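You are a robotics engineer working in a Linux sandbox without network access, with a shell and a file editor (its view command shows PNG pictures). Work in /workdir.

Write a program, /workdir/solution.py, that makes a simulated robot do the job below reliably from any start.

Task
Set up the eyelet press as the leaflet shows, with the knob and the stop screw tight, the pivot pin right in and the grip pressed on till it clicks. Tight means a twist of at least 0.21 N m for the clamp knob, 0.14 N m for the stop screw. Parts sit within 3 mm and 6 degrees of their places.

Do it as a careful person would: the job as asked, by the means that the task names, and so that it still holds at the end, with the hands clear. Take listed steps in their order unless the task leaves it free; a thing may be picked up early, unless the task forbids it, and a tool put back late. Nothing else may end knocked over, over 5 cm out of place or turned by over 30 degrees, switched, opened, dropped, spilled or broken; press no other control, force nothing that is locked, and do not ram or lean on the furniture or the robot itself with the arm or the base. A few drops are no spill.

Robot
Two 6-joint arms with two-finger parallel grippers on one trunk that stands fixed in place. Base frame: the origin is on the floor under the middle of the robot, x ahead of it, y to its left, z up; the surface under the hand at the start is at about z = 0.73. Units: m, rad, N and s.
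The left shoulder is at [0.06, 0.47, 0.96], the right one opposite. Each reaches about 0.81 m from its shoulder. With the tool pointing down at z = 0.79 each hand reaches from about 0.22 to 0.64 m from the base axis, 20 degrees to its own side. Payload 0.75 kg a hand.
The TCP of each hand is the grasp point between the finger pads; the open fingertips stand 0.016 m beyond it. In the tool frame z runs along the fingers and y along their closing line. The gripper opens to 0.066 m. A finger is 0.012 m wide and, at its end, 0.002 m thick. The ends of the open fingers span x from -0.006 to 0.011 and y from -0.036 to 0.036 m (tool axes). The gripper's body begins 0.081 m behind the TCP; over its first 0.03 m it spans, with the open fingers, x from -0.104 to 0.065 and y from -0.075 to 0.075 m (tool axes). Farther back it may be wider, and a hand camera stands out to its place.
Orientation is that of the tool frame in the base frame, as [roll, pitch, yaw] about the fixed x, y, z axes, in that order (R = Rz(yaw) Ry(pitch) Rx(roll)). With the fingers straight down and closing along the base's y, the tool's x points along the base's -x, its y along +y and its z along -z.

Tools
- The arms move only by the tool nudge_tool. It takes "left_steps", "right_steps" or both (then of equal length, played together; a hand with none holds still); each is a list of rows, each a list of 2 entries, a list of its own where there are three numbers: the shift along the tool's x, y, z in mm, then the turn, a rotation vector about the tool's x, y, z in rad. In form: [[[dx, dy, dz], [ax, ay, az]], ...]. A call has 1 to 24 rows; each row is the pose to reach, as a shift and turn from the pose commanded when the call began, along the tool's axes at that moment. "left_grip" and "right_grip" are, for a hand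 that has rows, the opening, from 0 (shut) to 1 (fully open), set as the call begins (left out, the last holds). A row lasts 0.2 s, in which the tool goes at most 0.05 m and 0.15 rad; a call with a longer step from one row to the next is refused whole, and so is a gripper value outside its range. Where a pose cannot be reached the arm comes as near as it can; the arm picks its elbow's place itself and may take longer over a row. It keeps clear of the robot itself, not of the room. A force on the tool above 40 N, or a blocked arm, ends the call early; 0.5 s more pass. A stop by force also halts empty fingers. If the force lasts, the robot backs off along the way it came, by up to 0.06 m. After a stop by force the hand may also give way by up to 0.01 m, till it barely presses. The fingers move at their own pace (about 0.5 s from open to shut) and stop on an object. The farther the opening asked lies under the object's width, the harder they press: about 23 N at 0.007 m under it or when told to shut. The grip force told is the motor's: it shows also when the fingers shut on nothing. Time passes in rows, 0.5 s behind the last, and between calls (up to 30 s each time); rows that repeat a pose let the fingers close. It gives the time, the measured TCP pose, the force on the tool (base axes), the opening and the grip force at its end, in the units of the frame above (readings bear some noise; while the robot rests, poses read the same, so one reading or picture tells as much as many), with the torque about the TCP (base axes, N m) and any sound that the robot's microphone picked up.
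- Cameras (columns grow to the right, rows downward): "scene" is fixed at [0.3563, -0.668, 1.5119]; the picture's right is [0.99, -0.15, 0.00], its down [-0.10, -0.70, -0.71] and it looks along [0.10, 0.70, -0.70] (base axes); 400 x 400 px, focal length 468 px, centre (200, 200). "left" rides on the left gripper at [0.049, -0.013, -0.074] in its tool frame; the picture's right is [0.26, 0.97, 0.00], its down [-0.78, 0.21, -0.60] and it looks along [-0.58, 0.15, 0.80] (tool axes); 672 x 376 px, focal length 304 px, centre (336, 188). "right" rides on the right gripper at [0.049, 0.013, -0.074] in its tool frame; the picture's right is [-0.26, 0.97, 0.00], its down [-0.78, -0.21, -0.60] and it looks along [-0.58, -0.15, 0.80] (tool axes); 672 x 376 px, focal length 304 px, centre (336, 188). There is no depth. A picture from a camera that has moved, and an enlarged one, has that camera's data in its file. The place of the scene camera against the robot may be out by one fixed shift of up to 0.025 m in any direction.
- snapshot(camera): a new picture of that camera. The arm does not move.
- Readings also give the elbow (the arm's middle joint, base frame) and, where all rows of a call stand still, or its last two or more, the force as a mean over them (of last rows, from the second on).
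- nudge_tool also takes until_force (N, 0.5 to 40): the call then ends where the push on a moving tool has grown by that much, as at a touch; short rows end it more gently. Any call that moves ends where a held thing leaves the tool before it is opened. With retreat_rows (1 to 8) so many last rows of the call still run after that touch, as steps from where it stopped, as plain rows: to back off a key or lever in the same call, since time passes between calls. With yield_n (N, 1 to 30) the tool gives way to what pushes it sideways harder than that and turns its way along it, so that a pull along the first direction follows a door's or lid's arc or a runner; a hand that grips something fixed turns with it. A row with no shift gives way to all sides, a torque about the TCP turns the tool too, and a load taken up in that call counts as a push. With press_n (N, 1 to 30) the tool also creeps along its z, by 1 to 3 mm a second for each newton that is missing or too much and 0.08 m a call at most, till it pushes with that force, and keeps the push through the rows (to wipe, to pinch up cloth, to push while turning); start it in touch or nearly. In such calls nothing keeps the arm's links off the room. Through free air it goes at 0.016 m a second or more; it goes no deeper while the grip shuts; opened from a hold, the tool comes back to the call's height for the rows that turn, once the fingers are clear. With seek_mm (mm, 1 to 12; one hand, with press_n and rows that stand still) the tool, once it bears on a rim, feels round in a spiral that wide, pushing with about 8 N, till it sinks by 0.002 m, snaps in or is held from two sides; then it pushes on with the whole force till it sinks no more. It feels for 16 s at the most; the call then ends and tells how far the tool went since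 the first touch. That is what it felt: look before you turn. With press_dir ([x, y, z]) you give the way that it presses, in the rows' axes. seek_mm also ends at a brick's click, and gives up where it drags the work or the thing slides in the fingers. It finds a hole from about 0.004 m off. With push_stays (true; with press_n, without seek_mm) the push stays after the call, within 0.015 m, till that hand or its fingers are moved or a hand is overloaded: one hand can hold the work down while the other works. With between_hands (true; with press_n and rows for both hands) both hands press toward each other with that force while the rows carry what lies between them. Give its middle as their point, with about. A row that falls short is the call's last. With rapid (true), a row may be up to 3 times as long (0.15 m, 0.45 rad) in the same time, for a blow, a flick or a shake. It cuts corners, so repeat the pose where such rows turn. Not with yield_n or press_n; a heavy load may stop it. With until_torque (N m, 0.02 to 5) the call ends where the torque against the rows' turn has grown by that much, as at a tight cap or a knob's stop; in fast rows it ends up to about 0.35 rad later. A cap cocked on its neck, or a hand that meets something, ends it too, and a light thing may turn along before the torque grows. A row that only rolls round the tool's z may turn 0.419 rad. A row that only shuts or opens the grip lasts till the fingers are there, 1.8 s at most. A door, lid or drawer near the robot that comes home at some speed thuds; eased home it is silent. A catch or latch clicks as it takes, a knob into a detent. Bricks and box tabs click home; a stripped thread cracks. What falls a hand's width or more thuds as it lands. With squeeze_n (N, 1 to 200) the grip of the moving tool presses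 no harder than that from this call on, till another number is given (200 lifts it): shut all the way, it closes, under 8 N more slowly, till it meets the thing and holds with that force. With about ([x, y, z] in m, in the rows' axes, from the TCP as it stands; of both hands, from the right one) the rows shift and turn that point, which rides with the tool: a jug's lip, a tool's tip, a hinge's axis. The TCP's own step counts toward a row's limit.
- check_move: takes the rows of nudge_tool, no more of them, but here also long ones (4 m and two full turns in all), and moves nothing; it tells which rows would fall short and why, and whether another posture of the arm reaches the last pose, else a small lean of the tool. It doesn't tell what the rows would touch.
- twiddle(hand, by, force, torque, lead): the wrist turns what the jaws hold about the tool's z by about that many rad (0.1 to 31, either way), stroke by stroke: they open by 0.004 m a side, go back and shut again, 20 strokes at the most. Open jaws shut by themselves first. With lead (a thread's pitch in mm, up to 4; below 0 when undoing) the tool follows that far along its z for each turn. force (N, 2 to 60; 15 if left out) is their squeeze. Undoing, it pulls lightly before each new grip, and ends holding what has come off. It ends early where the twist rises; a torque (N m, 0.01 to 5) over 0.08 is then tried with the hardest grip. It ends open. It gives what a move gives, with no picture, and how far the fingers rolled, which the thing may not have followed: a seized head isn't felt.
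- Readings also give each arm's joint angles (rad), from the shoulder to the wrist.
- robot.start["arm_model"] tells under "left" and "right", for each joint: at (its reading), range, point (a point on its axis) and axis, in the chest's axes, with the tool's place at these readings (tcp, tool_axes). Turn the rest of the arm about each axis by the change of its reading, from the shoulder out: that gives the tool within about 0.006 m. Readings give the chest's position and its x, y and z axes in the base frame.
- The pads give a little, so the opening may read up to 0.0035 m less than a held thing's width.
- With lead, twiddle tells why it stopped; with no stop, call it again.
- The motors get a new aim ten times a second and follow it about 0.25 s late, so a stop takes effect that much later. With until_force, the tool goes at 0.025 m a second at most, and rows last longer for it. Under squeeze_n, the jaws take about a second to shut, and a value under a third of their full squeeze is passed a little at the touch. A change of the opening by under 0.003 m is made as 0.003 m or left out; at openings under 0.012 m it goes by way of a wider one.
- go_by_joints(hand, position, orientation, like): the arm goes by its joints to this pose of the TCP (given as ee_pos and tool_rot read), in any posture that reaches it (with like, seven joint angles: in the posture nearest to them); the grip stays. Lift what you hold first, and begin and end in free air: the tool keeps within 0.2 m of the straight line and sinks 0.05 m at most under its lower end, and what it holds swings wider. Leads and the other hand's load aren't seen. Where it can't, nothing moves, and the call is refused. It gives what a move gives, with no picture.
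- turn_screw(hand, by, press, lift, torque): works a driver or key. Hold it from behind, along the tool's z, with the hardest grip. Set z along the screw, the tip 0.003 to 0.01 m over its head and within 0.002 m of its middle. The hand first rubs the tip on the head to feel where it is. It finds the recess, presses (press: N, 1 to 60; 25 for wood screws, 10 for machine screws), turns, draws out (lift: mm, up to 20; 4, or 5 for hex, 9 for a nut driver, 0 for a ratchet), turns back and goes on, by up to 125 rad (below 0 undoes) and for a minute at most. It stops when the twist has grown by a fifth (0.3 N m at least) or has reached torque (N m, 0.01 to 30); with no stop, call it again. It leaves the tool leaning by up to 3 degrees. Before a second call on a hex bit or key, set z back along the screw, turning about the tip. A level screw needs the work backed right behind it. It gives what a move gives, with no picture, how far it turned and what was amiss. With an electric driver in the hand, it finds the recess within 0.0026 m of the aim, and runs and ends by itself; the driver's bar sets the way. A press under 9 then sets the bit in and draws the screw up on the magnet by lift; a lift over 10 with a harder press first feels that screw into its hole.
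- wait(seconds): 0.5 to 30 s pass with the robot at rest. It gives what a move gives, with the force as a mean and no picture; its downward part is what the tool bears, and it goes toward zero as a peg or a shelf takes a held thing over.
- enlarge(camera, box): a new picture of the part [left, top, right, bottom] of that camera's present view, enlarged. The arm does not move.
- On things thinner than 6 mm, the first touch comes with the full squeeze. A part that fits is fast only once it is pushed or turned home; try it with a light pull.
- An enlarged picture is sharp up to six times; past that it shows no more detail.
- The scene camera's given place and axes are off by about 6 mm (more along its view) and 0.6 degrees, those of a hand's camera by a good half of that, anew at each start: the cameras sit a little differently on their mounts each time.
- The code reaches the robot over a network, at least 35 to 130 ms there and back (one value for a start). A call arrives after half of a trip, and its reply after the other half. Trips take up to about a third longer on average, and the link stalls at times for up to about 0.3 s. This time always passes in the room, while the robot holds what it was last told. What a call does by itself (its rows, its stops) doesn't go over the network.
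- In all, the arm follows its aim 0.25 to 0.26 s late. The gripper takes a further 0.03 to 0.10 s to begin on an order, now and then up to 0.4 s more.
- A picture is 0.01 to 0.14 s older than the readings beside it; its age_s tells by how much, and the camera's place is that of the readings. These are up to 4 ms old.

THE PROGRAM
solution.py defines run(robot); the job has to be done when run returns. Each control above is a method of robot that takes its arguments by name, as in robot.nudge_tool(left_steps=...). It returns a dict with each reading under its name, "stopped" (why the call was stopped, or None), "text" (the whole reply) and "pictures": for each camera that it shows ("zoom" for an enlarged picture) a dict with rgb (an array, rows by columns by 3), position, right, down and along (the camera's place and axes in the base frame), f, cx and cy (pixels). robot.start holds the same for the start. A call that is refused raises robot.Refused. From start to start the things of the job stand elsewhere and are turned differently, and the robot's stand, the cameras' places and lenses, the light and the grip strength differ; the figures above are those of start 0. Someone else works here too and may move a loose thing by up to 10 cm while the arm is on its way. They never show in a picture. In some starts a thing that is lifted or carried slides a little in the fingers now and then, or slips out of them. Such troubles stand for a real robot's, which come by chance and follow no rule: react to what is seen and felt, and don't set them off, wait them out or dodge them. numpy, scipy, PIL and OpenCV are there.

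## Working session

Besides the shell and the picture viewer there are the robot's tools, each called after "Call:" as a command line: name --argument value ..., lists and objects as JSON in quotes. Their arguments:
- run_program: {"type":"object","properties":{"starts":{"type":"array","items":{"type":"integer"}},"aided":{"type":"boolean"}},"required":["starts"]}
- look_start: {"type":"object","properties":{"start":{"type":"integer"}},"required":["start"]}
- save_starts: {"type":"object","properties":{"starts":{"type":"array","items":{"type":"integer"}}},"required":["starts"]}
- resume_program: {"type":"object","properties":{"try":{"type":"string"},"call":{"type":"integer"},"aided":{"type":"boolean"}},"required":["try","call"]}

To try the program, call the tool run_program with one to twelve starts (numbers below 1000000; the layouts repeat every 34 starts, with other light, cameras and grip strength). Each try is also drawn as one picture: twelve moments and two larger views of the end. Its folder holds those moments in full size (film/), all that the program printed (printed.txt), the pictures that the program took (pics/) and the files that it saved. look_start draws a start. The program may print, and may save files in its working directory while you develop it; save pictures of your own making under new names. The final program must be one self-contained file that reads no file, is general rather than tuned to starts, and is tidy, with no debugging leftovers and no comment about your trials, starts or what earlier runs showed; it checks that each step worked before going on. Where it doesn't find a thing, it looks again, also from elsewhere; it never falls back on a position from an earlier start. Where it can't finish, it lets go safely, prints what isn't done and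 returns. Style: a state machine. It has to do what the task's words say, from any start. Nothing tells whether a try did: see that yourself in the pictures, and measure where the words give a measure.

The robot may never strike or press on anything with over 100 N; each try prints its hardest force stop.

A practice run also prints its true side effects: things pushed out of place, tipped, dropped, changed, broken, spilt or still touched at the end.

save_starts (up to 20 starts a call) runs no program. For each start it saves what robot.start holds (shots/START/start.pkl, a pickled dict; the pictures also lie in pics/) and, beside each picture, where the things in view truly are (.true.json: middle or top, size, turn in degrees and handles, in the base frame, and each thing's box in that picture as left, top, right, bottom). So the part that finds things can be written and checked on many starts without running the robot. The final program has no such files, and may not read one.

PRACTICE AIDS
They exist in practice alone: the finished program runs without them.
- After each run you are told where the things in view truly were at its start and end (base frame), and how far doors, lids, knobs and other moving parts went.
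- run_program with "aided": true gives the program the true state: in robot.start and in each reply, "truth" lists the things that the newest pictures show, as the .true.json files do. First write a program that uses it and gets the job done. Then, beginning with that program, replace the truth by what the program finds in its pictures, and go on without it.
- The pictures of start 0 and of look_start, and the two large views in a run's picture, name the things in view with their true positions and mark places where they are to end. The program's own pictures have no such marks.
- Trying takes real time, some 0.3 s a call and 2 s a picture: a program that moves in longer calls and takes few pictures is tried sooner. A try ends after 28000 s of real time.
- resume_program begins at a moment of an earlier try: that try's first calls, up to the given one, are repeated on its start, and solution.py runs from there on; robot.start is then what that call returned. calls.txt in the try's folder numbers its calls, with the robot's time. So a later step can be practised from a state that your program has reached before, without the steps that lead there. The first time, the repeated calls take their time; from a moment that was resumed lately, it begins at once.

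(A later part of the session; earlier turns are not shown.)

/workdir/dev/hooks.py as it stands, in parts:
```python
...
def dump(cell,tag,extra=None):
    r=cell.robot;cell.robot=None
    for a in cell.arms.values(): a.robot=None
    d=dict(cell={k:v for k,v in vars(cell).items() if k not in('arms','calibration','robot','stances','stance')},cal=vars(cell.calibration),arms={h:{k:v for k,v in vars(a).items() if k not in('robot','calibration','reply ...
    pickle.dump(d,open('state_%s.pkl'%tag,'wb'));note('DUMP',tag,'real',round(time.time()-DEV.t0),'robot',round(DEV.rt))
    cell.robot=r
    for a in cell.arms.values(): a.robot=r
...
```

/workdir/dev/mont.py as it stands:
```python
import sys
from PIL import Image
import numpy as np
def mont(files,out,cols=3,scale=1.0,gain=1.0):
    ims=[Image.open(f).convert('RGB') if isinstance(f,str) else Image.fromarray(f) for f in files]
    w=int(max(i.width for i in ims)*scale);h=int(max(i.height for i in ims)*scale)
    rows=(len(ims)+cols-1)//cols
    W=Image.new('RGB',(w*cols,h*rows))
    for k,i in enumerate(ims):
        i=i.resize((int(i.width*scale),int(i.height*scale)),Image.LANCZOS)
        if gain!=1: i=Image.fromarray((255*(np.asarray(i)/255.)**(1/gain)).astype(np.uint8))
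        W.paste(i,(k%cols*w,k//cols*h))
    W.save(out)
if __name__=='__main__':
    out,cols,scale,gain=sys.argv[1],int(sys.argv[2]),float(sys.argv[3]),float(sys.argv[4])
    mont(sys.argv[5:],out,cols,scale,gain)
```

Call:
run_program --starts '[7,8,13,16,45,40,39,36]' --aided true

```text
start 7: the program crashed; ended at 2258 s after 851 calls; force stops 0; side effects: none; picture: runs/047_start7/film.png
truly, at the start (base frame, m): die shoe middle [0.576, -0.252, 0.735], turned 41.0 degrees; eyelet die middle [0.306, -0.028, 0.742], turned 50.0 degrees; return spring middle [0.322, 0.165, 0.743], turned -26.0 degrees; press ram middle [0.522, 0.224, 0.797], turned -56.0 degrees; press lever middle [0.368, -0.291, 0.762], turned 153.0 degrees; pivot pin middle [0.288, -0.246, 0.755], turned -82.0 degrees; clamp knob middle [0.496, 0.022, 0.744], turned 151.0 degrees; stop screw middle [0.476, 0.22, 0.753], turned -14.0 degrees; lever grip middle [0.306, -0.35, 0.759], turned -82.0 degrees; tooling rack middle [0.487, 0.166, 0.752], turned -56.0 degrees; lever rest middle [0.329, -0.301, 0.742], turned -82.0 degrees
truly, at the end (base frame, m): die shoe middle [0.457, -0.129, 0.749], turned -87.0 degrees; eyelet die middle [0.49, -0.127, 0.756], turned 35.0 degrees; return spring middle [0.49, -0.122, 0.862], turned -1.0 degrees; press ram middle [0.522, 0.224, 0.797], turned -56.0 degrees; clamp knob middle [0.429, -0.13, 0.755], turned 102.0 degrees; stop screw middle [0.491, -0.165, 0.858], turned -71.0 degrees; lower tape shell middle [0.355, 0.711, 0.74], turned -107.0 degrees; rewind button middle [0.403, 0.414, 0.747], turned -87.0 degrees; small parts board middle [0.432, 0.441, 0.741], turned -87.0 degrees; brake ring middle [0.461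, 0.418, 0.751], turned -87.0 degrees; tape spool middle [0.399, 0.793, 0.737], turned -72.0 degrees; board cover middle [0.478, -0.708, 0.743], turned 3.0 degrees; lever rest middle [0.329, -0.301, 0.742], turned -82.0 degrees
Trouble while fitting the spring: the spring is not in its seat
Trouble while fitting the spring: the spring was not found
Trouble while fitting the spring: the spring is not in its seat
Trouble while fitting the spring: the spring was not found
Trouble while fitting the spring: the spring is not in its seat
Trouble while fitting the spring: the spring was not found
Trouble while fitting the spring: the spring is not in its seat
Trouble while fitting the spring: the spring was not found
Not fitted, or not confirmed: spring, ram, lever, pin, grip
Traceback (most recent call last):
  File "solution.py", line 2925, in run
    verdict(c);note('END t',c.arms['left'].reply['time_s'],dict(c.troubles));dump(c,'end',DEV.truth);pickle.dump(DEV.moves,open('moves.pkl','wb'))
                                                                             ~~~~^^^^^^^^^^^^^^^^^^^
  File "solution.py", line 2869, in dump
    pickle.dump(d,open('state_%s.pkl'%tag,'wb'));note('DUMP',tag,'real',round(time.time()-DEV.t0),'robot',round(DEV.rt))
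    ~~~~~~~~~~~^^^^^^^^^^^^^^^^^^^^^^^^^^^^^^^^^
_pickle.PicklingError: Can't pickle <class '<run_path>.Stance'>: import of module '<run_path>' failed

start 8: the program crashed; ended at 2547 s after 988 calls; force stops 0; side effects: none; picture: runs/047_start8/film.png
truly, at the start (base frame, m): die shoe middle [0.341, -0.14, 0.735], turned 31.0 degrees; eyelet die middle [0.367, 0.142, 0.742], turned -7.0 degrees; return spring middle [0.271, 0.296, 0.743], turned -27.0 degrees; press ram middle [0.492, 0.338, 0.797], turned -90.0 degrees; press lever middle [0.62, -0.186, 0.762], turned 150.0 degrees; pivot pin middle [0.542, -0.138, 0.755], turned -85.0 degrees; clamp knob middle [0.466, 0.166, 0.744], turned 113.0 degrees; stop screw middle [0.417, 0.395, 0.746], turned 93.0 degrees; lever grip middle [0.555, -0.242, 0.759], turned -85.0 degrees; tooling rack middle [0.43, 0.31, 0.752], turned -90.0 degrees
truly, at the end (base frame, m): die shoe middle [0.456, 0.017, 0.749], turned -83.0 degrees; eyelet die middle [0.489, 0.021, 0.756], turned -46.0 degrees; return spring middle [0.488, 0.021, 0.863], turned -15.0 degrees; press ram middle [0.488, 0.021, 0.831], turned -77.0 degrees; press lever middle [0.491, -0.018, 0.894], turned 88.0 degrees; pivot pin middle [0.473, 0.064, 0.894], turned -84.0 degrees; clamp knob middle [0.429, 0.014, 0.755], turned 178.0 degrees; stop screw middle [0.493, -0.017, 0.858], turned 49.0 degrees; lever grip middle [0.499, -0.106, 0.893], turned 19.0 degrees; board cover middle [0.515, -0.56, 0.743], turned 7.0 degrees
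Trouble while fitting the lever: the lever lies otherwise than was thought
Trouble while fitting the pin: the pin does not go in
The press is set up.
Traceback (most recent call last):
  File "solution.py", line 2925, in run
    verdict(c);note('END t',c.arms['left'].reply['time_s'],dict(c.troubles));dump(c,'end',DEV.truth);pickle.dump(DEV.moves,open('moves.pkl','wb'))
                                                                             ~~~~^^^^^^^^^^^^^^^^^^^
  File "solution.py", line 2869, in dump
    pickle.dump(d,open('state_%s.pkl'%tag,'wb'));note('DUMP',tag,'real',round(time.time()-DEV.t0),'robot',round(DEV.rt))
    ~~~~~~~~~~~^^^^^^^^^^^^^^^^^^^^^^^^^^^^^^^^^
_pickle.PicklingError: Can't pickle <class '<run_path>.Stance'>: import of module '<run_path>' failed

start 13: the program crashed; ended at 1771 s after 611 calls; force stops 0; side effects: none; picture: runs/047_start13/film.png
truly, at the start (base frame, m): die shoe middle [0.375, 0.177, 0.735], turned 56.0 degrees; eyelet die middle [0.334, 0.284, 0.742], turned -132.0 degrees; return spring middle [0.296, 0.148, 0.743], turned -63.0 degrees; press ram middle [0.486, 0.452, 0.797], turned -93.0 degrees; press lever middle [0.474, -0.103, 0.762], turned 150.0 degrees; pivot pin middle [0.396, -0.053, 0.755], turned -85.0 degrees; clamp knob middle [0.476, 0.268, 0.744], turned 6.0 degrees; stop screw middle [0.442, 0.31, 0.741], turned 103.0 degrees; lever grip middle [0.409, -0.158, 0.759], turned -85.0 degrees; lever rest middle [0.435, -0.11, 0.742], turned -85.0 degrees; tooling rack middle [0.423, 0.428, 0.752], turned -93.0 degrees; eyelet press leaflet middle [0.68, 0.094, 0.863], turned -90.0 degrees
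truly, at the end (base frame, m): die shoe middle [0.459, 0.111, 0.749], turned -84.0 degrees; eyelet die middle [0.492, 0.114, 0.756], turned 164.0 degrees; return spring middle [0.491, 0.114, 0.863], turned -56.0 degrees; press ram middle [0.492, 0.114, 0.831], turned 179.0 degrees; press lever middle [0.467, -0.103, 0.76], turned 15.0 degrees; pivot pin middle [0.348, 0.053, 0.737], turned -120.0 degrees; clamp knob middle [0.432, 0.108, 0.755], turned -146.0 degrees; stop screw middle [0.496, 0.077, 0.858], turned -152.0 degrees; brake ring middle [0.438, 0.657, 0.751], turned -84.0 degrees; small parts board middle [0.407, 0.679, 0.741], turned -84.0 degrees; spring drum middle [0.432, 0.709, 0.746], turned -84.0 degrees; tooling rack middle [0.422, 0.428, 0.752], turned -93.0 degrees; board cover middle [0.507, -0.467, 0.743], turned 6.0 degrees
Trouble while fitting the shoe: the shoe has slipped out
Trouble while fitting the lever: the right arm cannot follow a line
Trouble while fitting the lever: the right arm cannot follow a line
Trouble while fitting the lever: the right arm cannot follow a line
Trouble while fitting the lever: the right arm cannot follow a line
Trouble while fitting the lever: the right arm cannot follow a line
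Trouble while fitting the lever: the right arm cannot follow a line
Trouble while fitting the lever: the right arm cannot follow a line
Trouble while fitting the lever: the right arm cannot follow a line
Trouble while fitting the lever: the right arm cannot follow a line
Trouble while fitting the lever: the right arm cannot follow a line
Trouble while fitting the lever: the right arm cannot follow a line
Trouble while fitting the lever: the right arm cannot follow a line
Trouble while fitting the lever: the right arm cannot follow a line
Trouble while fitting the lever: the right arm cannot follow a line
The right hand was held up on its way clear: the right arm cannot follow a line
Not fitted, or not confirmed: lever, pin, grip
Traceback (most recent call last):
  File "solution.py", line 2925, in run
    verdict(c);note('END t',c.arms['left'].reply['time_s'],dict(c.troubles));dump(c,'end',DEV.truth);pickle.dump(DEV.moves,open('moves.pkl','wb'))
                                                                             ~~~~^^^^^^^^^^^^^^^^^^^
  File "solution.py", line 2869, in dump
    pickle.dump(d,open('state_%s.pkl'%tag,'wb'));note('DUMP',tag,'real',round(time.time()-DEV.t0),'robot',round(DEV.rt))
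    ~~~~~~~~~~~^^^^^^^^^^^^^^^^^^^^^^^^^^^^^^^^^
_pickle.PicklingError: Can't pickle <class '<run_path>.Stance'>: import of module '<run_path>' failed

start 16: the program crashed; ended at 2241 s after 892 calls; force stops 1, the hardest at 54 N; side effects: none; picture: runs/047_start16/film.png
truly, at the start (base frame, m): die shoe middle [0.262, 0.138, 0.735], turned -110.0 degrees; eyelet die middle [0.489, 0.12, 0.742], turned 151.0 degrees; return spring middle [0.279, 0.376, 0.74], turned 98.0 degrees; press ram middle [0.449, 0.462, 0.797], turned -81.0 degrees; press lever middle [0.509, -0.101, 0.762], turned 160.0 degrees; pivot pin middle [0.424, -0.067, 0.755], turned -75.0 degrees; clamp knob middle [0.484, 0.314, 0.744], turned 178.0 degrees; stop screw middle [0.366, 0.413, 0.753], turned -170.0 degrees; lever grip middle [0.454, -0.167, 0.759], turned -75.0 degrees; lever rest middle [0.472, -0.116, 0.742], turned -75.0 degrees
truly, at the end (base frame, m): return spring middle [0.404, 0.107, 0.863], turned 160.0 degrees; press ram middle [0.404, 0.107, 0.831], turned -154.0 degrees; press lever middle [0.406, 0.067, 0.894], turned 85.0 degrees; stop screw middle [0.408, 0.069, 0.858], turned -150.0 degrees; lever grip middle [0.413, -0.021, 0.893], turned 7.0 degrees; board cover middle [0.422, -0.475, 0.743], turned 6.0 degrees; tooling rack middle [0.392, 0.424, 0.752], turned -80.0 degrees
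Trouble while fitting the pin: the pin does not go in
Trouble while fitting the knob: the right arm was stopped: stopped in row 2 (right hand): th
The press is set up.
Traceback (most recent call last):
  File "solution.py", line 2925, in run
    verdict(c);note('END t',c.arms['left'].reply['time_s'],dict(c.troubles));dump(c,'end',DEV.truth);pickle.dump(DEV.moves,open('moves.pkl','wb'))
                                                                             ~~~~^^^^^^^^^^^^^^^^^^^
  File "solution.py", line 2869, in dump
    pickle.dump(d,open('state_%s.pkl'%tag,'wb'));note('DUMP',tag,'real',round(time.time()-DEV.t0),'robot',round(DEV.rt))
    ~~~~~~~~~~~^^^^^^^^^^^^^^^^^^^^^^^^^^^^^^^^^
_pickle.PicklingError: Can't pickle <class '<run_path>.Stance'>: import of module '<run_path>' failed

start 45: the program crashed; ended at 2090 s after 820 calls; force stops 4, the hardest at 40 N; side effects: none; picture: runs/047_start45/film.png
truly, at the start (base frame, m): die shoe middle [0.54, 0.193, 0.735], turned -179.0 degrees; eyelet die middle [0.374, 0.316, 0.754], turned 103.0 degrees; return spring middle [0.245, 0.222, 0.743], turned -47.0 degrees; press ram middle [0.345, 0.386, 0.797], turned -73.0 degrees; press lever middle [0.454, -0.065, 0.762], turned 149.0 degrees; pivot pin middle [0.378, -0.014, 0.755], turned -86.0 degrees; clamp knob middle [0.533, 0.328, 0.744], turned -93.0 degrees; stop screw middle [0.393, 0.234, 0.741], turned -29.0 degrees; lever grip middle [0.388, -0.119, 0.759], turned -87.0 degrees; lever rest middle [0.415, -0.072, 0.742], turned -86.0 degrees; tooling rack middle [0.293, 0.342, 0.752], turned -73.0 degrees
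truly, at the end (base frame, m): die shoe middle [0.416, 0.091, 0.749], turned -80.0 degrees; eyelet die middle [0.448, 0.097, 0.756], turned -33.0 degrees; return spring middle [0.449, 0.097, 0.863], turned 50.0 degrees; press ram middle [0.449, 0.097, 0.831], turned -132.0 degrees; press lever middle [0.454, 0.058, 0.894], turned 95.0 degrees; pivot pin middle [0.432, 0.139, 0.894], turned -81.0 degrees; clamp knob middle [0.389, 0.087, 0.755], turned -168.0 degrees; stop screw middle [0.455, 0.06, 0.858], turned -164.0 degrees; lever grip middle [0.467, -0.029, 0.893], turned 11.0 degrees; brake ring middle [0.36, 0.635, 0.751], turned -80.0 degrees; small parts board middle [0.328, 0.655, 0.741], turned -80.0 degrees; tooling rack middle [0.292, 0.342, 0.752], turned -73.0 degrees; board cover middle [0.501, -0.482, 0.743], turned 10.0 degrees
Trouble while fitting the shoe: the left arm was stopped: stopped in row 5 (left hand): the 
Trouble while fitting the shoe: there is no way to handle the shoe
Trouble while fitting the shoe: there is no way to handle the shoe
Trouble while fitting the shoe: there is no way to handle the shoe
Trouble while fitting the shoe: there is no way to handle the shoe
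Trouble while fitting the shoe: the shoe does not go in
The press is set up.
Traceback (most recent call last):
  File "solution.py", line 2925, in run
    verdict(c);note('END t',c.arms['left'].reply['time_s'],dict(c.troubles));dump(c,'end',DEV.truth);pickle.dump(DEV.moves,open('moves.pkl','wb'))
                                                                             ~~~~^^^^^^^^^^^^^^^^^^^
  File "solution.py", line 2869, in dump
    pickle.dump(d,open('state_%s.pkl'%tag,'wb'));note('DUMP',tag,'real',round(time.time()-DEV.t0),'robot',round(DEV.rt))
    ~~~~~~~~~~~^^^^^^^^^^^^^^^^^^^^^^^^^^^^^^^^^
_pickle.PicklingError: Can't pickle <class '<run_path>.Stance'>: import of module '<run_path>' failed

start 40: the program crashed; ended at 2428 s after 898 calls; force stops 2, the hardest at 40 N; side effects: none; picture: runs/047_start40/film.png
truly, at the start (base frame, m): die shoe middle [0.403, -0.024, 0.735], turned 147.0 degrees; eyelet die middle [0.435, -0.024, 0.742], turned -4.0 degrees; return spring middle [0.39, 0.187, 0.755], turned -123.0 degrees; press ram middle [0.479, 0.264, 0.797], turned -82.0 degrees; press lever middle [0.578, -0.32, 0.762], turned 125.0 degrees; pivot pin middle [0.528, -0.242, 0.755], turned -110.0 degrees; clamp knob middle [0.632, 0.183, 0.744], turned -84.0 degrees; stop screw middle [0.579, 0.05, 0.741], turned 91.0 degrees; lever grip middle [0.495, -0.342, 0.759], turned -111.0 degrees; tooling rack middle [0.422, 0.229, 0.752], turned -82.0 degrees; lever rest middle [0.539, -0.31, 0.742], turned -110.0 degrees
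truly, at the end (base frame, m): die shoe middle [0.485, -0.075, 0.749], turned -94.0 degrees; eyelet die middle [0.518, -0.077, 0.756], turned -152.0 degrees; press ram middle [0.518, -0.078, 0.831], turned -75.0 degrees; press lever middle [0.515, -0.117, 0.894], turned 76.0 degrees; pivot pin middle [0.512, -0.033, 0.894], turned -95.0 degrees; clamp knob middle [0.458, -0.073, 0.755], turned 136.0 degrees; stop screw middle [0.515, -0.115, 0.858], turned -86.0 degrees; lever grip middle [0.508, -0.205, 0.893], turned -2.0 degrees; board cover middle [0.433, -0.653, 0.743], turned -4.0 degrees
Trouble while fitting the die: the right arm was stopped: stopped in row 22 (right hand): t
Trouble while fitting the lever: the lever lies otherwise than was thought
The press is set up.
Traceback (most recent call last):
  File "solution.py", line 2925, in run
    verdict(c);note('END t',c.arms['left'].reply['time_s'],dict(c.troubles));dump(c,'end',DEV.truth);pickle.dump(DEV.moves,open('moves.pkl','wb'))
                                                                             ~~~~^^^^^^^^^^^^^^^^^^^
  File "solution.py", line 2869, in dump
    pickle.dump(d,open('state_%s.pkl'%tag,'wb'));note('DUMP',tag,'real',round(time.time()-DEV.t0),'robot',round(DEV.rt))
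    ~~~~~~~~~~~^^^^^^^^^^^^^^^^^^^^^^^^^^^^^^^^^
_pickle.PicklingError: Can't pickle <class '<run_path>.Stance'>: import of module '<run_path>' failed

start 39: the program crashed; ended at 1755 s after 616 calls; force stops 0; side effects: none; picture: runs/047_start39/film.png
truly, at the start (base frame, m): die shoe middle [0.321, 0.023, 0.735], turned 86.0 degrees; eyelet die middle [0.242, 0.147, 0.742], turned 111.0 degrees; return spring middle [0.531, 0.28, 0.743], turned 86.0 degrees; press ram middle [0.379, 0.294, 0.797], turned -56.0 degrees; press lever middle [0.517, -0.09, 0.762], turned -153.0 degrees; pivot pin middle [0.433, -0.129, 0.755], turned -28.0 degrees; clamp knob middle [0.444, 0.174, 0.744], turned 97.0 degrees; stop screw middle [0.311, 0.239, 0.753], turned -109.0 degrees; lever grip middle [0.527, -0.175, 0.759], turned -28.0 degrees; tooling rack middle [0.344, 0.236, 0.752], turned -56.0 degrees; lever rest middle [0.502, -0.128, 0.742], turned -28.0 degrees
truly, at the end (base frame, m): die shoe middle [0.508, 0.007, 0.749], turned -57.0 degrees; eyelet die middle [0.536, 0.025, 0.756], turned 25.0 degrees; return spring middle [0.531, 0.28, 0.743], turned 86.0 degrees; press ram middle [0.38, 0.295, 0.797], turned -56.0 degrees; press lever middle [0.317, 0.093, 0.738], turned 29.0 degrees; pivot pin middle [0.435, -0.129, 0.755], turned -29.0 degrees; clamp knob middle [0.486, -0.008, 0.755], turned 144.0 degrees; lever grip middle [0.529, -0.177, 0.759], turned -43.0 degrees
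Trouble while fitting the shoe: the shoe lies otherwise than was thought
Trouble while fitting the screw: the left arm was stopped: stopped in row 5 (left hand): the 
Trouble while fitting the screw: the screw was not found
Trouble while fitting the screw: the screw is not in its seat
Trouble while fitting the screw: the screw was not found
Trouble while fitting the screw: the screw is not in its seat
Trouble while fitting the screw: the screw was not found
Trouble while fitting the screw: the screw is not in its seat
Trouble while fitting the screw: the screw was not found
Not fitted, or not confirmed: screw, spring, ram, lever, pin, grip
Traceback (most recent call last):
  File "solution.py", line 2925, in run
    verdict(c);note('END t',c.arms['left'].reply['time_s'],dict(c.troubles));dump(c,'end',DEV.truth);pickle.dump(DEV.moves,open('moves.pkl','wb'))
                                                                             ~~~~^^^^^^^^^^^^^^^^^^^
  File "solution.py", line 2869, in dump
    pickle.dump(d,open('state_%s.pkl'%tag,'wb'));note('DUMP',tag,'real',round(time.time()-DEV.t0),'robot',round(DEV.rt))
    ~~~~~~~~~~~^^^^^^^^^^^^^^^^^^^^^^^^^^^^^^^^^
_pickle.PicklingError: Can't pickle <class '<run_path>.Stance'>: import of module '<run_path>' failed

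start 36: the program crashed; ended at 2023 s after 794 calls; force stops 0; side effects: none; picture: runs/047_start36/film.png
truly, at the start (base frame, m): die shoe middle [0.395, 0.303, 0.735], turned 63.0 degrees; eyelet die middle [0.383, -0.019, 0.742], turned -58.0 degrees; return spring middle [0.363, 0.175, 0.743], turned -22.0 degrees; press ram middle [0.552, 0.246, 0.797], turned -79.0 degrees; press lever middle [0.532, -0.195, 0.762], turned 171.0 degrees; pivot pin middle [0.441, -0.177, 0.755], turned -64.0 degrees; clamp knob middle [0.624, 0.227, 0.744], turned 103.0 degrees; stop screw middle [0.509, 0.218, 0.753], turned -23.0 degrees; lever grip middle [0.49, -0.27, 0.759], turned -65.0 degrees; tooling rack middle [0.496, 0.207, 0.752], turned -79.0 degrees; lever rest middle [0.497, -0.216, 0.742], turned -64.0 degrees
truly, at the end (base frame, m): die shoe middle [0.553, -0.042, 0.749], turned -79.0 degrees; eyelet die middle [0.586, -0.036, 0.756], turned -142.0 degrees; return spring middle [0.363, 0.175, 0.743], turned -22.0 degrees; press ram middle [0.552, 0.246, 0.797], turned -79.0 degrees; press lever middle [0.532, -0.195, 0.762], turned 171.0 degrees; pivot pin middle [0.441, -0.177, 0.755], turned -64.0 degrees; clamp knob middle [0.526, -0.047, 0.755], turned 133.0 degrees; stop screw middle [0.593, -0.078, 0.858], turned -95.0 degrees; lever grip middle [0.49, -0.27, 0.759], turned -65.0 degrees; small parts board middle [0.45, 0.519, 0.741], turned -79.0 degrees; brake ring middle [0.482, 0.5, 0.751], turned -79.0 degrees; lower tape shell middle [0.337, 0.775, 0.74], turned -99.0 degrees
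Trouble while fitting the screw: the screw is not in its seat
Trouble while fitting the screw: the screw was not found
Trouble while fitting the screw: the screw is not in its seat
Trouble while fitting the screw: the screw was not found
Trouble while fitting the screw: the screw is not in its seat
Trouble while fitting the screw: the screw was not found
Trouble while fitting the screw: the screw is not in its seat
Trouble while fitting the screw: there is no way to handle the screw
Not fitted, or not confirmed: screw, spring, ram, lever, pin, grip
Traceback (most recent call last):
  File "solution.py", line 2925, in run
    verdict(c);note('END t',c.arms['left'].reply['time_s'],dict(c.troubles));dump(c,'end',DEV.truth);pickle.dump(DEV.moves,open('moves.pkl','wb'))
                                                                             ~~~~^^^^^^^^^^^^^^^^^^^
  File "solution.py", line 2869, in dump
    pickle.dump(d,open('state_%s.pkl'%tag,'wb'));note('DUMP',tag,'real',round(time.time()-DEV.t0),'robot',round(DEV.rt))
    ~~~~~~~~~~~^^^^^^^^^^^^^^^^^^^^^^^^^^^^^^^^^
_pickle.PicklingError: Can't pickle <class '<run_path>.Stance'>: import of module '<run_path>' failed
```

```bash
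cd /workdir && sed -i "s/'robot','stances','stance')}/'robot','stances','stance','pickups','booked')}/" dev/hooks.py && cat rg.sh ov.sh | cut -c1-200; echo; grep -n "STATE inserting spring" runs/047_start7/log.txt | head; awk '/STATE inserting spring/{f=1} f{print; n++} n>400{exit}' runs/047_start7/log.txt | grep -E "STATE|seated|TROUBLE|step|MOVED|truth|TRUE" | cut -c1-120 | head -40
```

```text
# rg.sh run start from to : log lines between call numbers
awk -v a=$3 -v b=$4 '{n=substr($1,2)+0; if(n>=a&&n<=b)print}' runs/$1_start$2/log.txt | sed "s/  */ /g; s/\[ /[/g; s/ \]/]/g; s/{'foot_top_z': //" | grep -vE "${X:-record| press | near |STATE}" | grep
for d in runs/$1_start${2:-*}; do echo "== $d"; grep -E "TROUBLE|TEXT|Trace|Error|VERDICT|END|DUMP|STOPPED" $d/log.txt | grep -v "torque grew" | cut -c1-${W:-170} | sed 's/  */ /g; s/\[ /[/g' | awk '{

324:[522] STATE inserting spring
[522] STATE inserting spring
[530] step -1.5 0 1.17 [-0.83 -0.73  0.  ]
[531] step -2 0 0.9 [0.69 0.21 0.  ]
[531] STATE releasing spring
[533] MOVED spring by [ 1.54  8.92 -5.  ] tilt 6 71 since 532
[534] STATE choosing spring
[534] STATE checking spring
[538] seated spring 0.408 1189 [ 0.18 -0.    2.83] [ 0.28 -0.6   0.  ] 0.464
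[544] seated spring 0.37 951 [ 0.43  0.28 -1.1 ] [ 0.41  0.51 -0.  ] 0.48
[550] seated spring 0.427 1180 [-0.01  0.22  2.81] [ 0.25 -0.67  0.  ] 0.477
[550] TRUE spring [ -7.61   6.24 131.3 ] yaw -1 tilt 71 
[550] TROUBLE the spring is not in its seat 
[550] STATE recovering spring
[550] STATE choosing spring
[550] STATE searching spring
[608] TROUBLE the spring was not found 
[608] STATE recovering spring
[608] STATE choosing spring
[608] STATE checking spring
[612] seated spring 0.408 1102 [-0.01  0.34  3.35] [-0.02  0.9   0.  ] 0.506
[618] seated spring 0.361 1066 [ 0.2   0.03 -1.45] [ 0.68  0.34 -0.  ] 0.53
[624] seated spring 0.405 1118 [-0.13  0.1  -0.97] [-0.4   0.01  0.  ] 0.502
[624] TRUE spring [ -7.69   6.55 131.24] yaw -1 tilt 71 
[624] TROUBLE the spring is not in its seat 
[624] STATE recovering spring
[624] STATE choosing spring
[624] STATE searching spring
[681] TROUBLE the spring was not found 
[681] STATE recovering spring
[681] STATE choosing spring
[681] STATE checking spring
[685] seated spring 0.396 1108 [ 0.16 -0.1   0.31] [-0.01 -1.22  0.  ] 0.467
[691] seated spring 0.363 875 [ 0.09  0.11 -0.23] [ 0.18  0.46 -0.  ] 0.476
[697] seated spring 0.394 1220 [0.1  0.02 3.17] [-0.68 -0.29  0.  ] 0.551
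[697] TRUE spring [ -7.72   6.56 131.18] yaw -1 tilt 71 
[697] TROUBLE the spring is not in its seat 
[697] STATE recovering spring
[697] STATE choosing spring
[697] STATE searching spring
[760] TROUBLE the spring was not found 
```

```bash
cd /workdir && awk '/STATE inserting screw/{f=1} f{print; n++} n>400{exit}' runs/047_start36/log.txt | grep -E "STATE|seated|TROUBLE|MOVED|truth|TRUE" | cut -c1-120 | head -24
```

```text
[390] STATE inserting screw
[465] STATE releasing screw
[467] MOVED screw by [ 7.25  0.62 -1.  ] tilt 32 68 since 466
[468] STATE choosing screw
[468] STATE checking screw
[474] seated screw 0.422 292 [ 1.17 -1.18 -2.38] [ 1.39  1.26 -0.  ] 0.708
[480] seated screw 0.373 302 [-0.09 -0.72 -0.68] [ 1.82 -1.13  0.  ] 0.312
[486] seated screw 0.37 288 [ 0.81 -1.33 -3.18] [ 0.88  0.61 -0.  ] 0.66
[486] TRUE screw [  3.04 -46.02 127.18] yaw -95 tilt 68 
[486] TROUBLE the screw is not in its seat 
[486] STATE recovering screw
[486] STATE choosing screw
[486] STATE searching screw
[557] TROUBLE the screw was not found 
[557] STATE recovering screw
[557] STATE choosing screw
[557] STATE checking screw
[561] seated screw 0.3 310 [ 0.51 -0.27 -0.08] [ 0.6   2.91 -0.  ] 0.612
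[567] seated screw 0.326 298 [-0.62 -0.45 -1.98] [ 1.42 -0.91  0.  ] 0.358
[573] seated screw 0.415 293 [ 0.66 -1.18 -2.38] [ 1.28  2.1  -0.  ] 0.67
[573] TRUE screw [  3.04 -46.04 127.12] yaw -95 tilt 68 
[573] TROUBLE the screw is not in its seat 
[573] STATE recovering screw
[573] STATE choosing screw
```

```bash
cd /workdir && X="zzz| try" W=125 bash rg.sh 047 7 505 533; ls runs/047_start7/dbg | awk -F_ '$1>=510 && $1<=540' | tr '\n' ' '
```

```text
[505] stroke 0 36 36 20.2 0.228 0.23 [-3.5, -1.5, -0.3]
[508] STATE checking screw
[512] press right 0.688 892 [-0.51 0.16 -0.79]
[512] seated screw 0.723 304 [-0.61 -0.16 -0.39] [-0.93 1.33 0.] 0.789
[512] TRUE screw [-8.99 -36.96 127.53] yaw -71 tilt 0 
[512] STATE choosing screw
[512] STATE fetching spring
[512] PLAN spring r c0.8+1.1 t30 | r c0.5+1.1 t30
[515] record spring 0.651 [332.6 166.3 743.46] [0. -0. 1.] -2.74
[517] record spring 0.651 [332.92 166.76 743.45] [-0. -0. 1.] -2.23
[519] at part [-0.02 -0.25 -0.28]
[520] gripped spring 20.2 32.4
[522] inspect spring 0.716 379 [-1.22 -0.69 2.68] [-1.21 5.06 0.7] 20.2
[522] STATE choosing spring
[522] STATE fetching spring
[522] PLAN spring r c0.6+0.0 t35
[522] STATE inserting spring
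[526] press right 0.666 165 [0.31 0.73 -0.05]
[527] inspect spring 0.691 349 [-0.02 0.01 0.2] [0.25 0.51 -0.19] 20.2
[529] inspect spring 0.699 355 [-0.26 -0.23 0.47] [0.52 -0.06 -0.37] 20.2
[529] near right press 0.723 132 [0.16 0.24 -0.37] [0.18 1.1 0.81]
[529] near right spring 0.629 602 [0.07 0.2 -0.1] [0.2 1.04 0.68]
[529] drift [0.06 -0.08 -0.18] off [-0.4 -1.15 0.]
[530] step -1.5 0 1.17 [-0.83 -0.73 0.]
[531] step -2 0 0.9 [0.69 0.21 0.]
[531] STATE releasing spring
[533] MOVED spring by [1.54 8.92 -5.] tilt 6 71 since 532
0512_107_seated_screw.jpg 0515_108_sharp_spring.jpg 0517_109_sharp_spring.jpg 0522_110_held_spring.jpg 0527_111_held_spring.jpg 0529_112_held_spring.jpg 0529_113_near_press.jpg 0529_114_near_spring.jpg 0538_115_seated_spring.jpg 
```

```bash
cd /workdir && X="near| try|record|drift" W=110 bash rg.sh 047 36 380 468 | head -70
```

```text
[387] at part [-0.26 -0.64 -0.01]
[388] gripped screw 20.4 31.8
[390] inspect screw 0.851 125 [3.82 0.38 -0.06] [-0.1 10.62 -0.06] 20.4
[390] STATE choosing screw
[390] STATE fetching screw
[390] PLAN screw r c0.5+0.0 t29
[390] STATE inserting screw
[394] press right 0.695 368 [0.36 -0.02 -0.1]
[395] inspect screw 0.843 117 [0.14 0.07 0.17] [0.05 1.24 0.03] 20.4
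[397] inspect screw 0.848 117 [-0.26 -0.06 -0.05] [0.22 -1.04 0.11] 20.4
[401] step 4.5 0 8.3 [0.16 0.56 0.]
[402] step 4.5 4 8.16 [0.29 0.63 0.]
[404] inspect screw 0.823 114 [0.45 0.2 -0.27] [-0.41 1.08 -0.22] 20.4
[408] press left 0.604 757 [0.97 -0.14 -0.9]
[412] step 4.5 0 7.78 [0.32 1.01 0.]
[413] step 4.5 4 7.55 [0.98 1.4 0.]
[414] step 3.2 0 7.63 [1.5 1.66 0.]
[415] step 4.3 0 7.91 [-0.91 -0.3 0.]
[416] step 11.5 0 15.3 [-1.13 -0.3 0.]
[417] inspect screw 0.814 114 [-0.38 0.16 -0.25] [-0.57 -1.7 -0.3] 20.4
[419] inspect screw 0.817 122 [0.68 -0.13 0.46] [0.43 3.01 0.2] 20.4
[421] press left 0.604 754 [0.55 -0.45 -0.59]
[425] step 4.5 0 8.42 [1.4 1.02 0.]
[426] step 4.5 4 8.27 [1.96 1.44 0.]
[428] inspect screw 0.772 119 [-0.1 -0.07 -0.19] [0.31 -0.48 0.16] 20.4
[430] press left 0.608 756 [0.52 -0.43 -0.69]
[432] step 4.5 0 8.62 [1.36 -0.24 0.]
[433] step 4.5 4 8.16 [2.32 0.7 0.]
[435] inspect screw 0.812 118 [1.09 0.21 -0.98] [0.05 2.57 0.03] 20.4
[437] press left 0.614 746 [0.56 -0.46 -0.76]
[439] step 4.5 0 8.24 [1.36 1.84 0.]
[440] step 4.5 4 7.9 [1.7 2.37 0.]
[442] inspect screw 0.793 114 [0.75 0.14 -1.84] [0.38 0.11 0.17] 20.4
[444] press left 0.62 747 [0.48 -0.49 -0.68]
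[448] step 4.5 0 4.53 [-2.07 -0.57 0.]
[449] step 3.2 0 4.31 [-1.09 -0.17 0.]
[450] step 4.3 0 5.45 [0.3 -0.31 0.]
[451] step 9.05 0 9.5 [-2.74 -0.5 0.]
[452] inspect screw 0.783 117 [-0.23 0.17 -0.65] [-0.4 -0.96 -0.19] 20.4
[454] inspect screw 0.793 117 [-0.22 0.17 0.] [-0.41 -0.75 -0.2] 20.4
[456] press left 0.624 763 [0.31 -0.33 -0.51]
[460] step 4.5 0 3.95 [-0.75 -1.76 0.]
[461] step 3.2 0 3.16 [-0.28 -1.77 0.]
[462] step 4.3 0 5.01 [0.5 -0.58 0.]
[463] step 8.61 0 4.71 [-3.62 -0.77 0.]
[464] inspect screw 0.768 114 [0. 0.16 -0.04] [-0.53 0.07 -0.26] 20.4
[465] step 5.01 0 2.94 [-1.21 -0.51 0.]
[465] STATE releasing screw
[467] MOVED screw by [7.25 0.62 -1.] tilt 32 68 since 466
[468] STATE choosing screw
[468] STATE checking screw
```

```bash
cd /workdir && G="near|drift" X="zzz" W=110 bash rg.sh 047 36 397 460 | head -50; ls runs/047_start36/dbg | awk -F_ '$1>=440 && $1<=475' | tr '\n' ' '
```

```text
[397] near right press 0.718 363 [-0.05 0.07 0.39] [0.19 0.19 1.33]
[397] near right screw 0.786 113 [0. -0.03 0.01] [0.24 0.22 1.26]
[397] drift [-0.06 0.11 0.1] off [0.97 -0.92 0.]
[404] near right press 0.742 341 [-0.26 0.04 0.33] [0.18 0.19 1.39]
[404] near right screw 0.775 115 [0.01 -0.02 -0.03] [0.23 0.23 1.25]
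[404] drift [-0.26 0.07 0.09] off [1.8 2.5 0.]
[408] near left press 0.634 337 [0.18 -0.17 -0.35] [1.38 1.43 1.64]
[408] near left screw 0.475 193 [-2.01 1.67 0.86] [1.45 1.47 1.56]
[408] drift [0.6 0.36 0.89] off [0.95 2.22 0.]
[419] near right press 0.733 357 [-0.25 0.07 0.47] [0.18 0.2 1.35]
[419] near right screw 0.746 118 [-0.01 -0.12 0.29] [0.23 0.23 1.25]
[419] drift [-0.24 0.19 0.06] off [0.43 0.26 0.]
[421] near left press 0.632 338 [0.08 -0.05 -0.13] [1.38 1.43 1.64]
[421] near left screw 0.358 181 [-0.88 0.3 -0.65] [1.56 1.6 1.67]
[421] drift [-0.24 0.19 0.06] off [0.43 0.26 0.]
[428] near right press 0.737 351 [-0.38 0.21 0.42] [0.2 0.18 1.35]
[428] near right screw 0.696 110 [0.04 -0.12 0.35] [0.24 0.23 1.25]
[428] drift [-0.39 0.3 0.05] off [2.05 1.61 0.]
[430] near left press 0.64 340 [0.07 -0. -0.13] [1.38 1.43 1.64]
[430] near left screw 0.343 194 [-0.45 0.04 -0.86] [1.59 1.6 1.69]
[430] drift [-0.39 0.3 0.05] off [2.06 1.61 0.]
[435] near right press 0.742 346 [-0.14 0.17 0.42] [0.2 0.18 1.35]
[435] near right screw 0.764 118 [-0. -0. 0.04] [0.22 0.24 1.25]
[435] drift [-0.14 0.18 0.11] off [5.06 1.89 0.]
[437] near left press 0.64 329 [0.07 -0.07 -0.2] [1.38 1.43 1.64]
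[437] near left screw 0.284 191 [-1.09 0.63 -1.76] [1.64 1.59 1.68]
[437] drift [-0.14 0.18 0.11] off [5.06 1.89 0.]
[442] near right press 0.727 332 [-0.47 0.14 0.64] [0.21 0.17 1.35]
[442] near right screw 0.755 118 [-0.03 -0. 0.08] [0.23 0.23 1.24]
[442] drift [-0.44 0.15 0.16] off [4.1 3.6 0.]
[444] near left press 0.648 332 [0.08 -0.11 -0.21] [1.38 1.43 1.64]
[444] near left screw 0.288 180 [0.01 -0.06 -1.61] [1.54 1.51 1.62]
[444] drift [-0.44 0.15 0.16] off [4.1 3.61 0.]
[454] near right press 0.704 372 [-0.31 0.24 0.42] [0.17 0.17 1.26]
[454] near right screw 0.727 114 [0.02 -0.01 0.18] [0.25 0.22 1.21]
[454] drift [-0.32 0.24 0.09] off [-5.09 -1.52 0.]
[456] near left press 0.654 349 [0. 0.01 -0.07] [1.37 1.42 1.63]
[456] near left screw 0.274 135 [-2.01 0.48 -2.94] [1.73 1.82 1.91]
[456] drift [-0.32 0.24 0.09] off [-5.09 -1.52 0.]
0442_114_held_screw.jpg 0442_115_near_press.jpg 0442_116_near_screw.jpg 0444_117_near_press.jpg 0444_118_near_screw.jpg 0452_119_held_screw.jpg 0454_120_held_screw.jpg 0454_121_near_press.jpg 0454_122_near_screw.jpg 0456_123_near_press.jpg 0456_124_near_screw.jpg 0464_125_held_screw.jpg 0474_126_seated_screw.jpg 
```

```bash
cd /workdir && d=runs/047_start36/dbg; rm -f pics/m*.png; python dev/mont.py pics/m1.png 3 0.75 0.8 $d/0390*held* $d/0397*near_screw* $d/0408*near_screw* $d/0442*near_screw* $d/0444*near_screw* $d/0456*near_screw* $d/0464*held* $d/0474* runs/047_start7/dbg/0538*
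```

```text
(no output)
```

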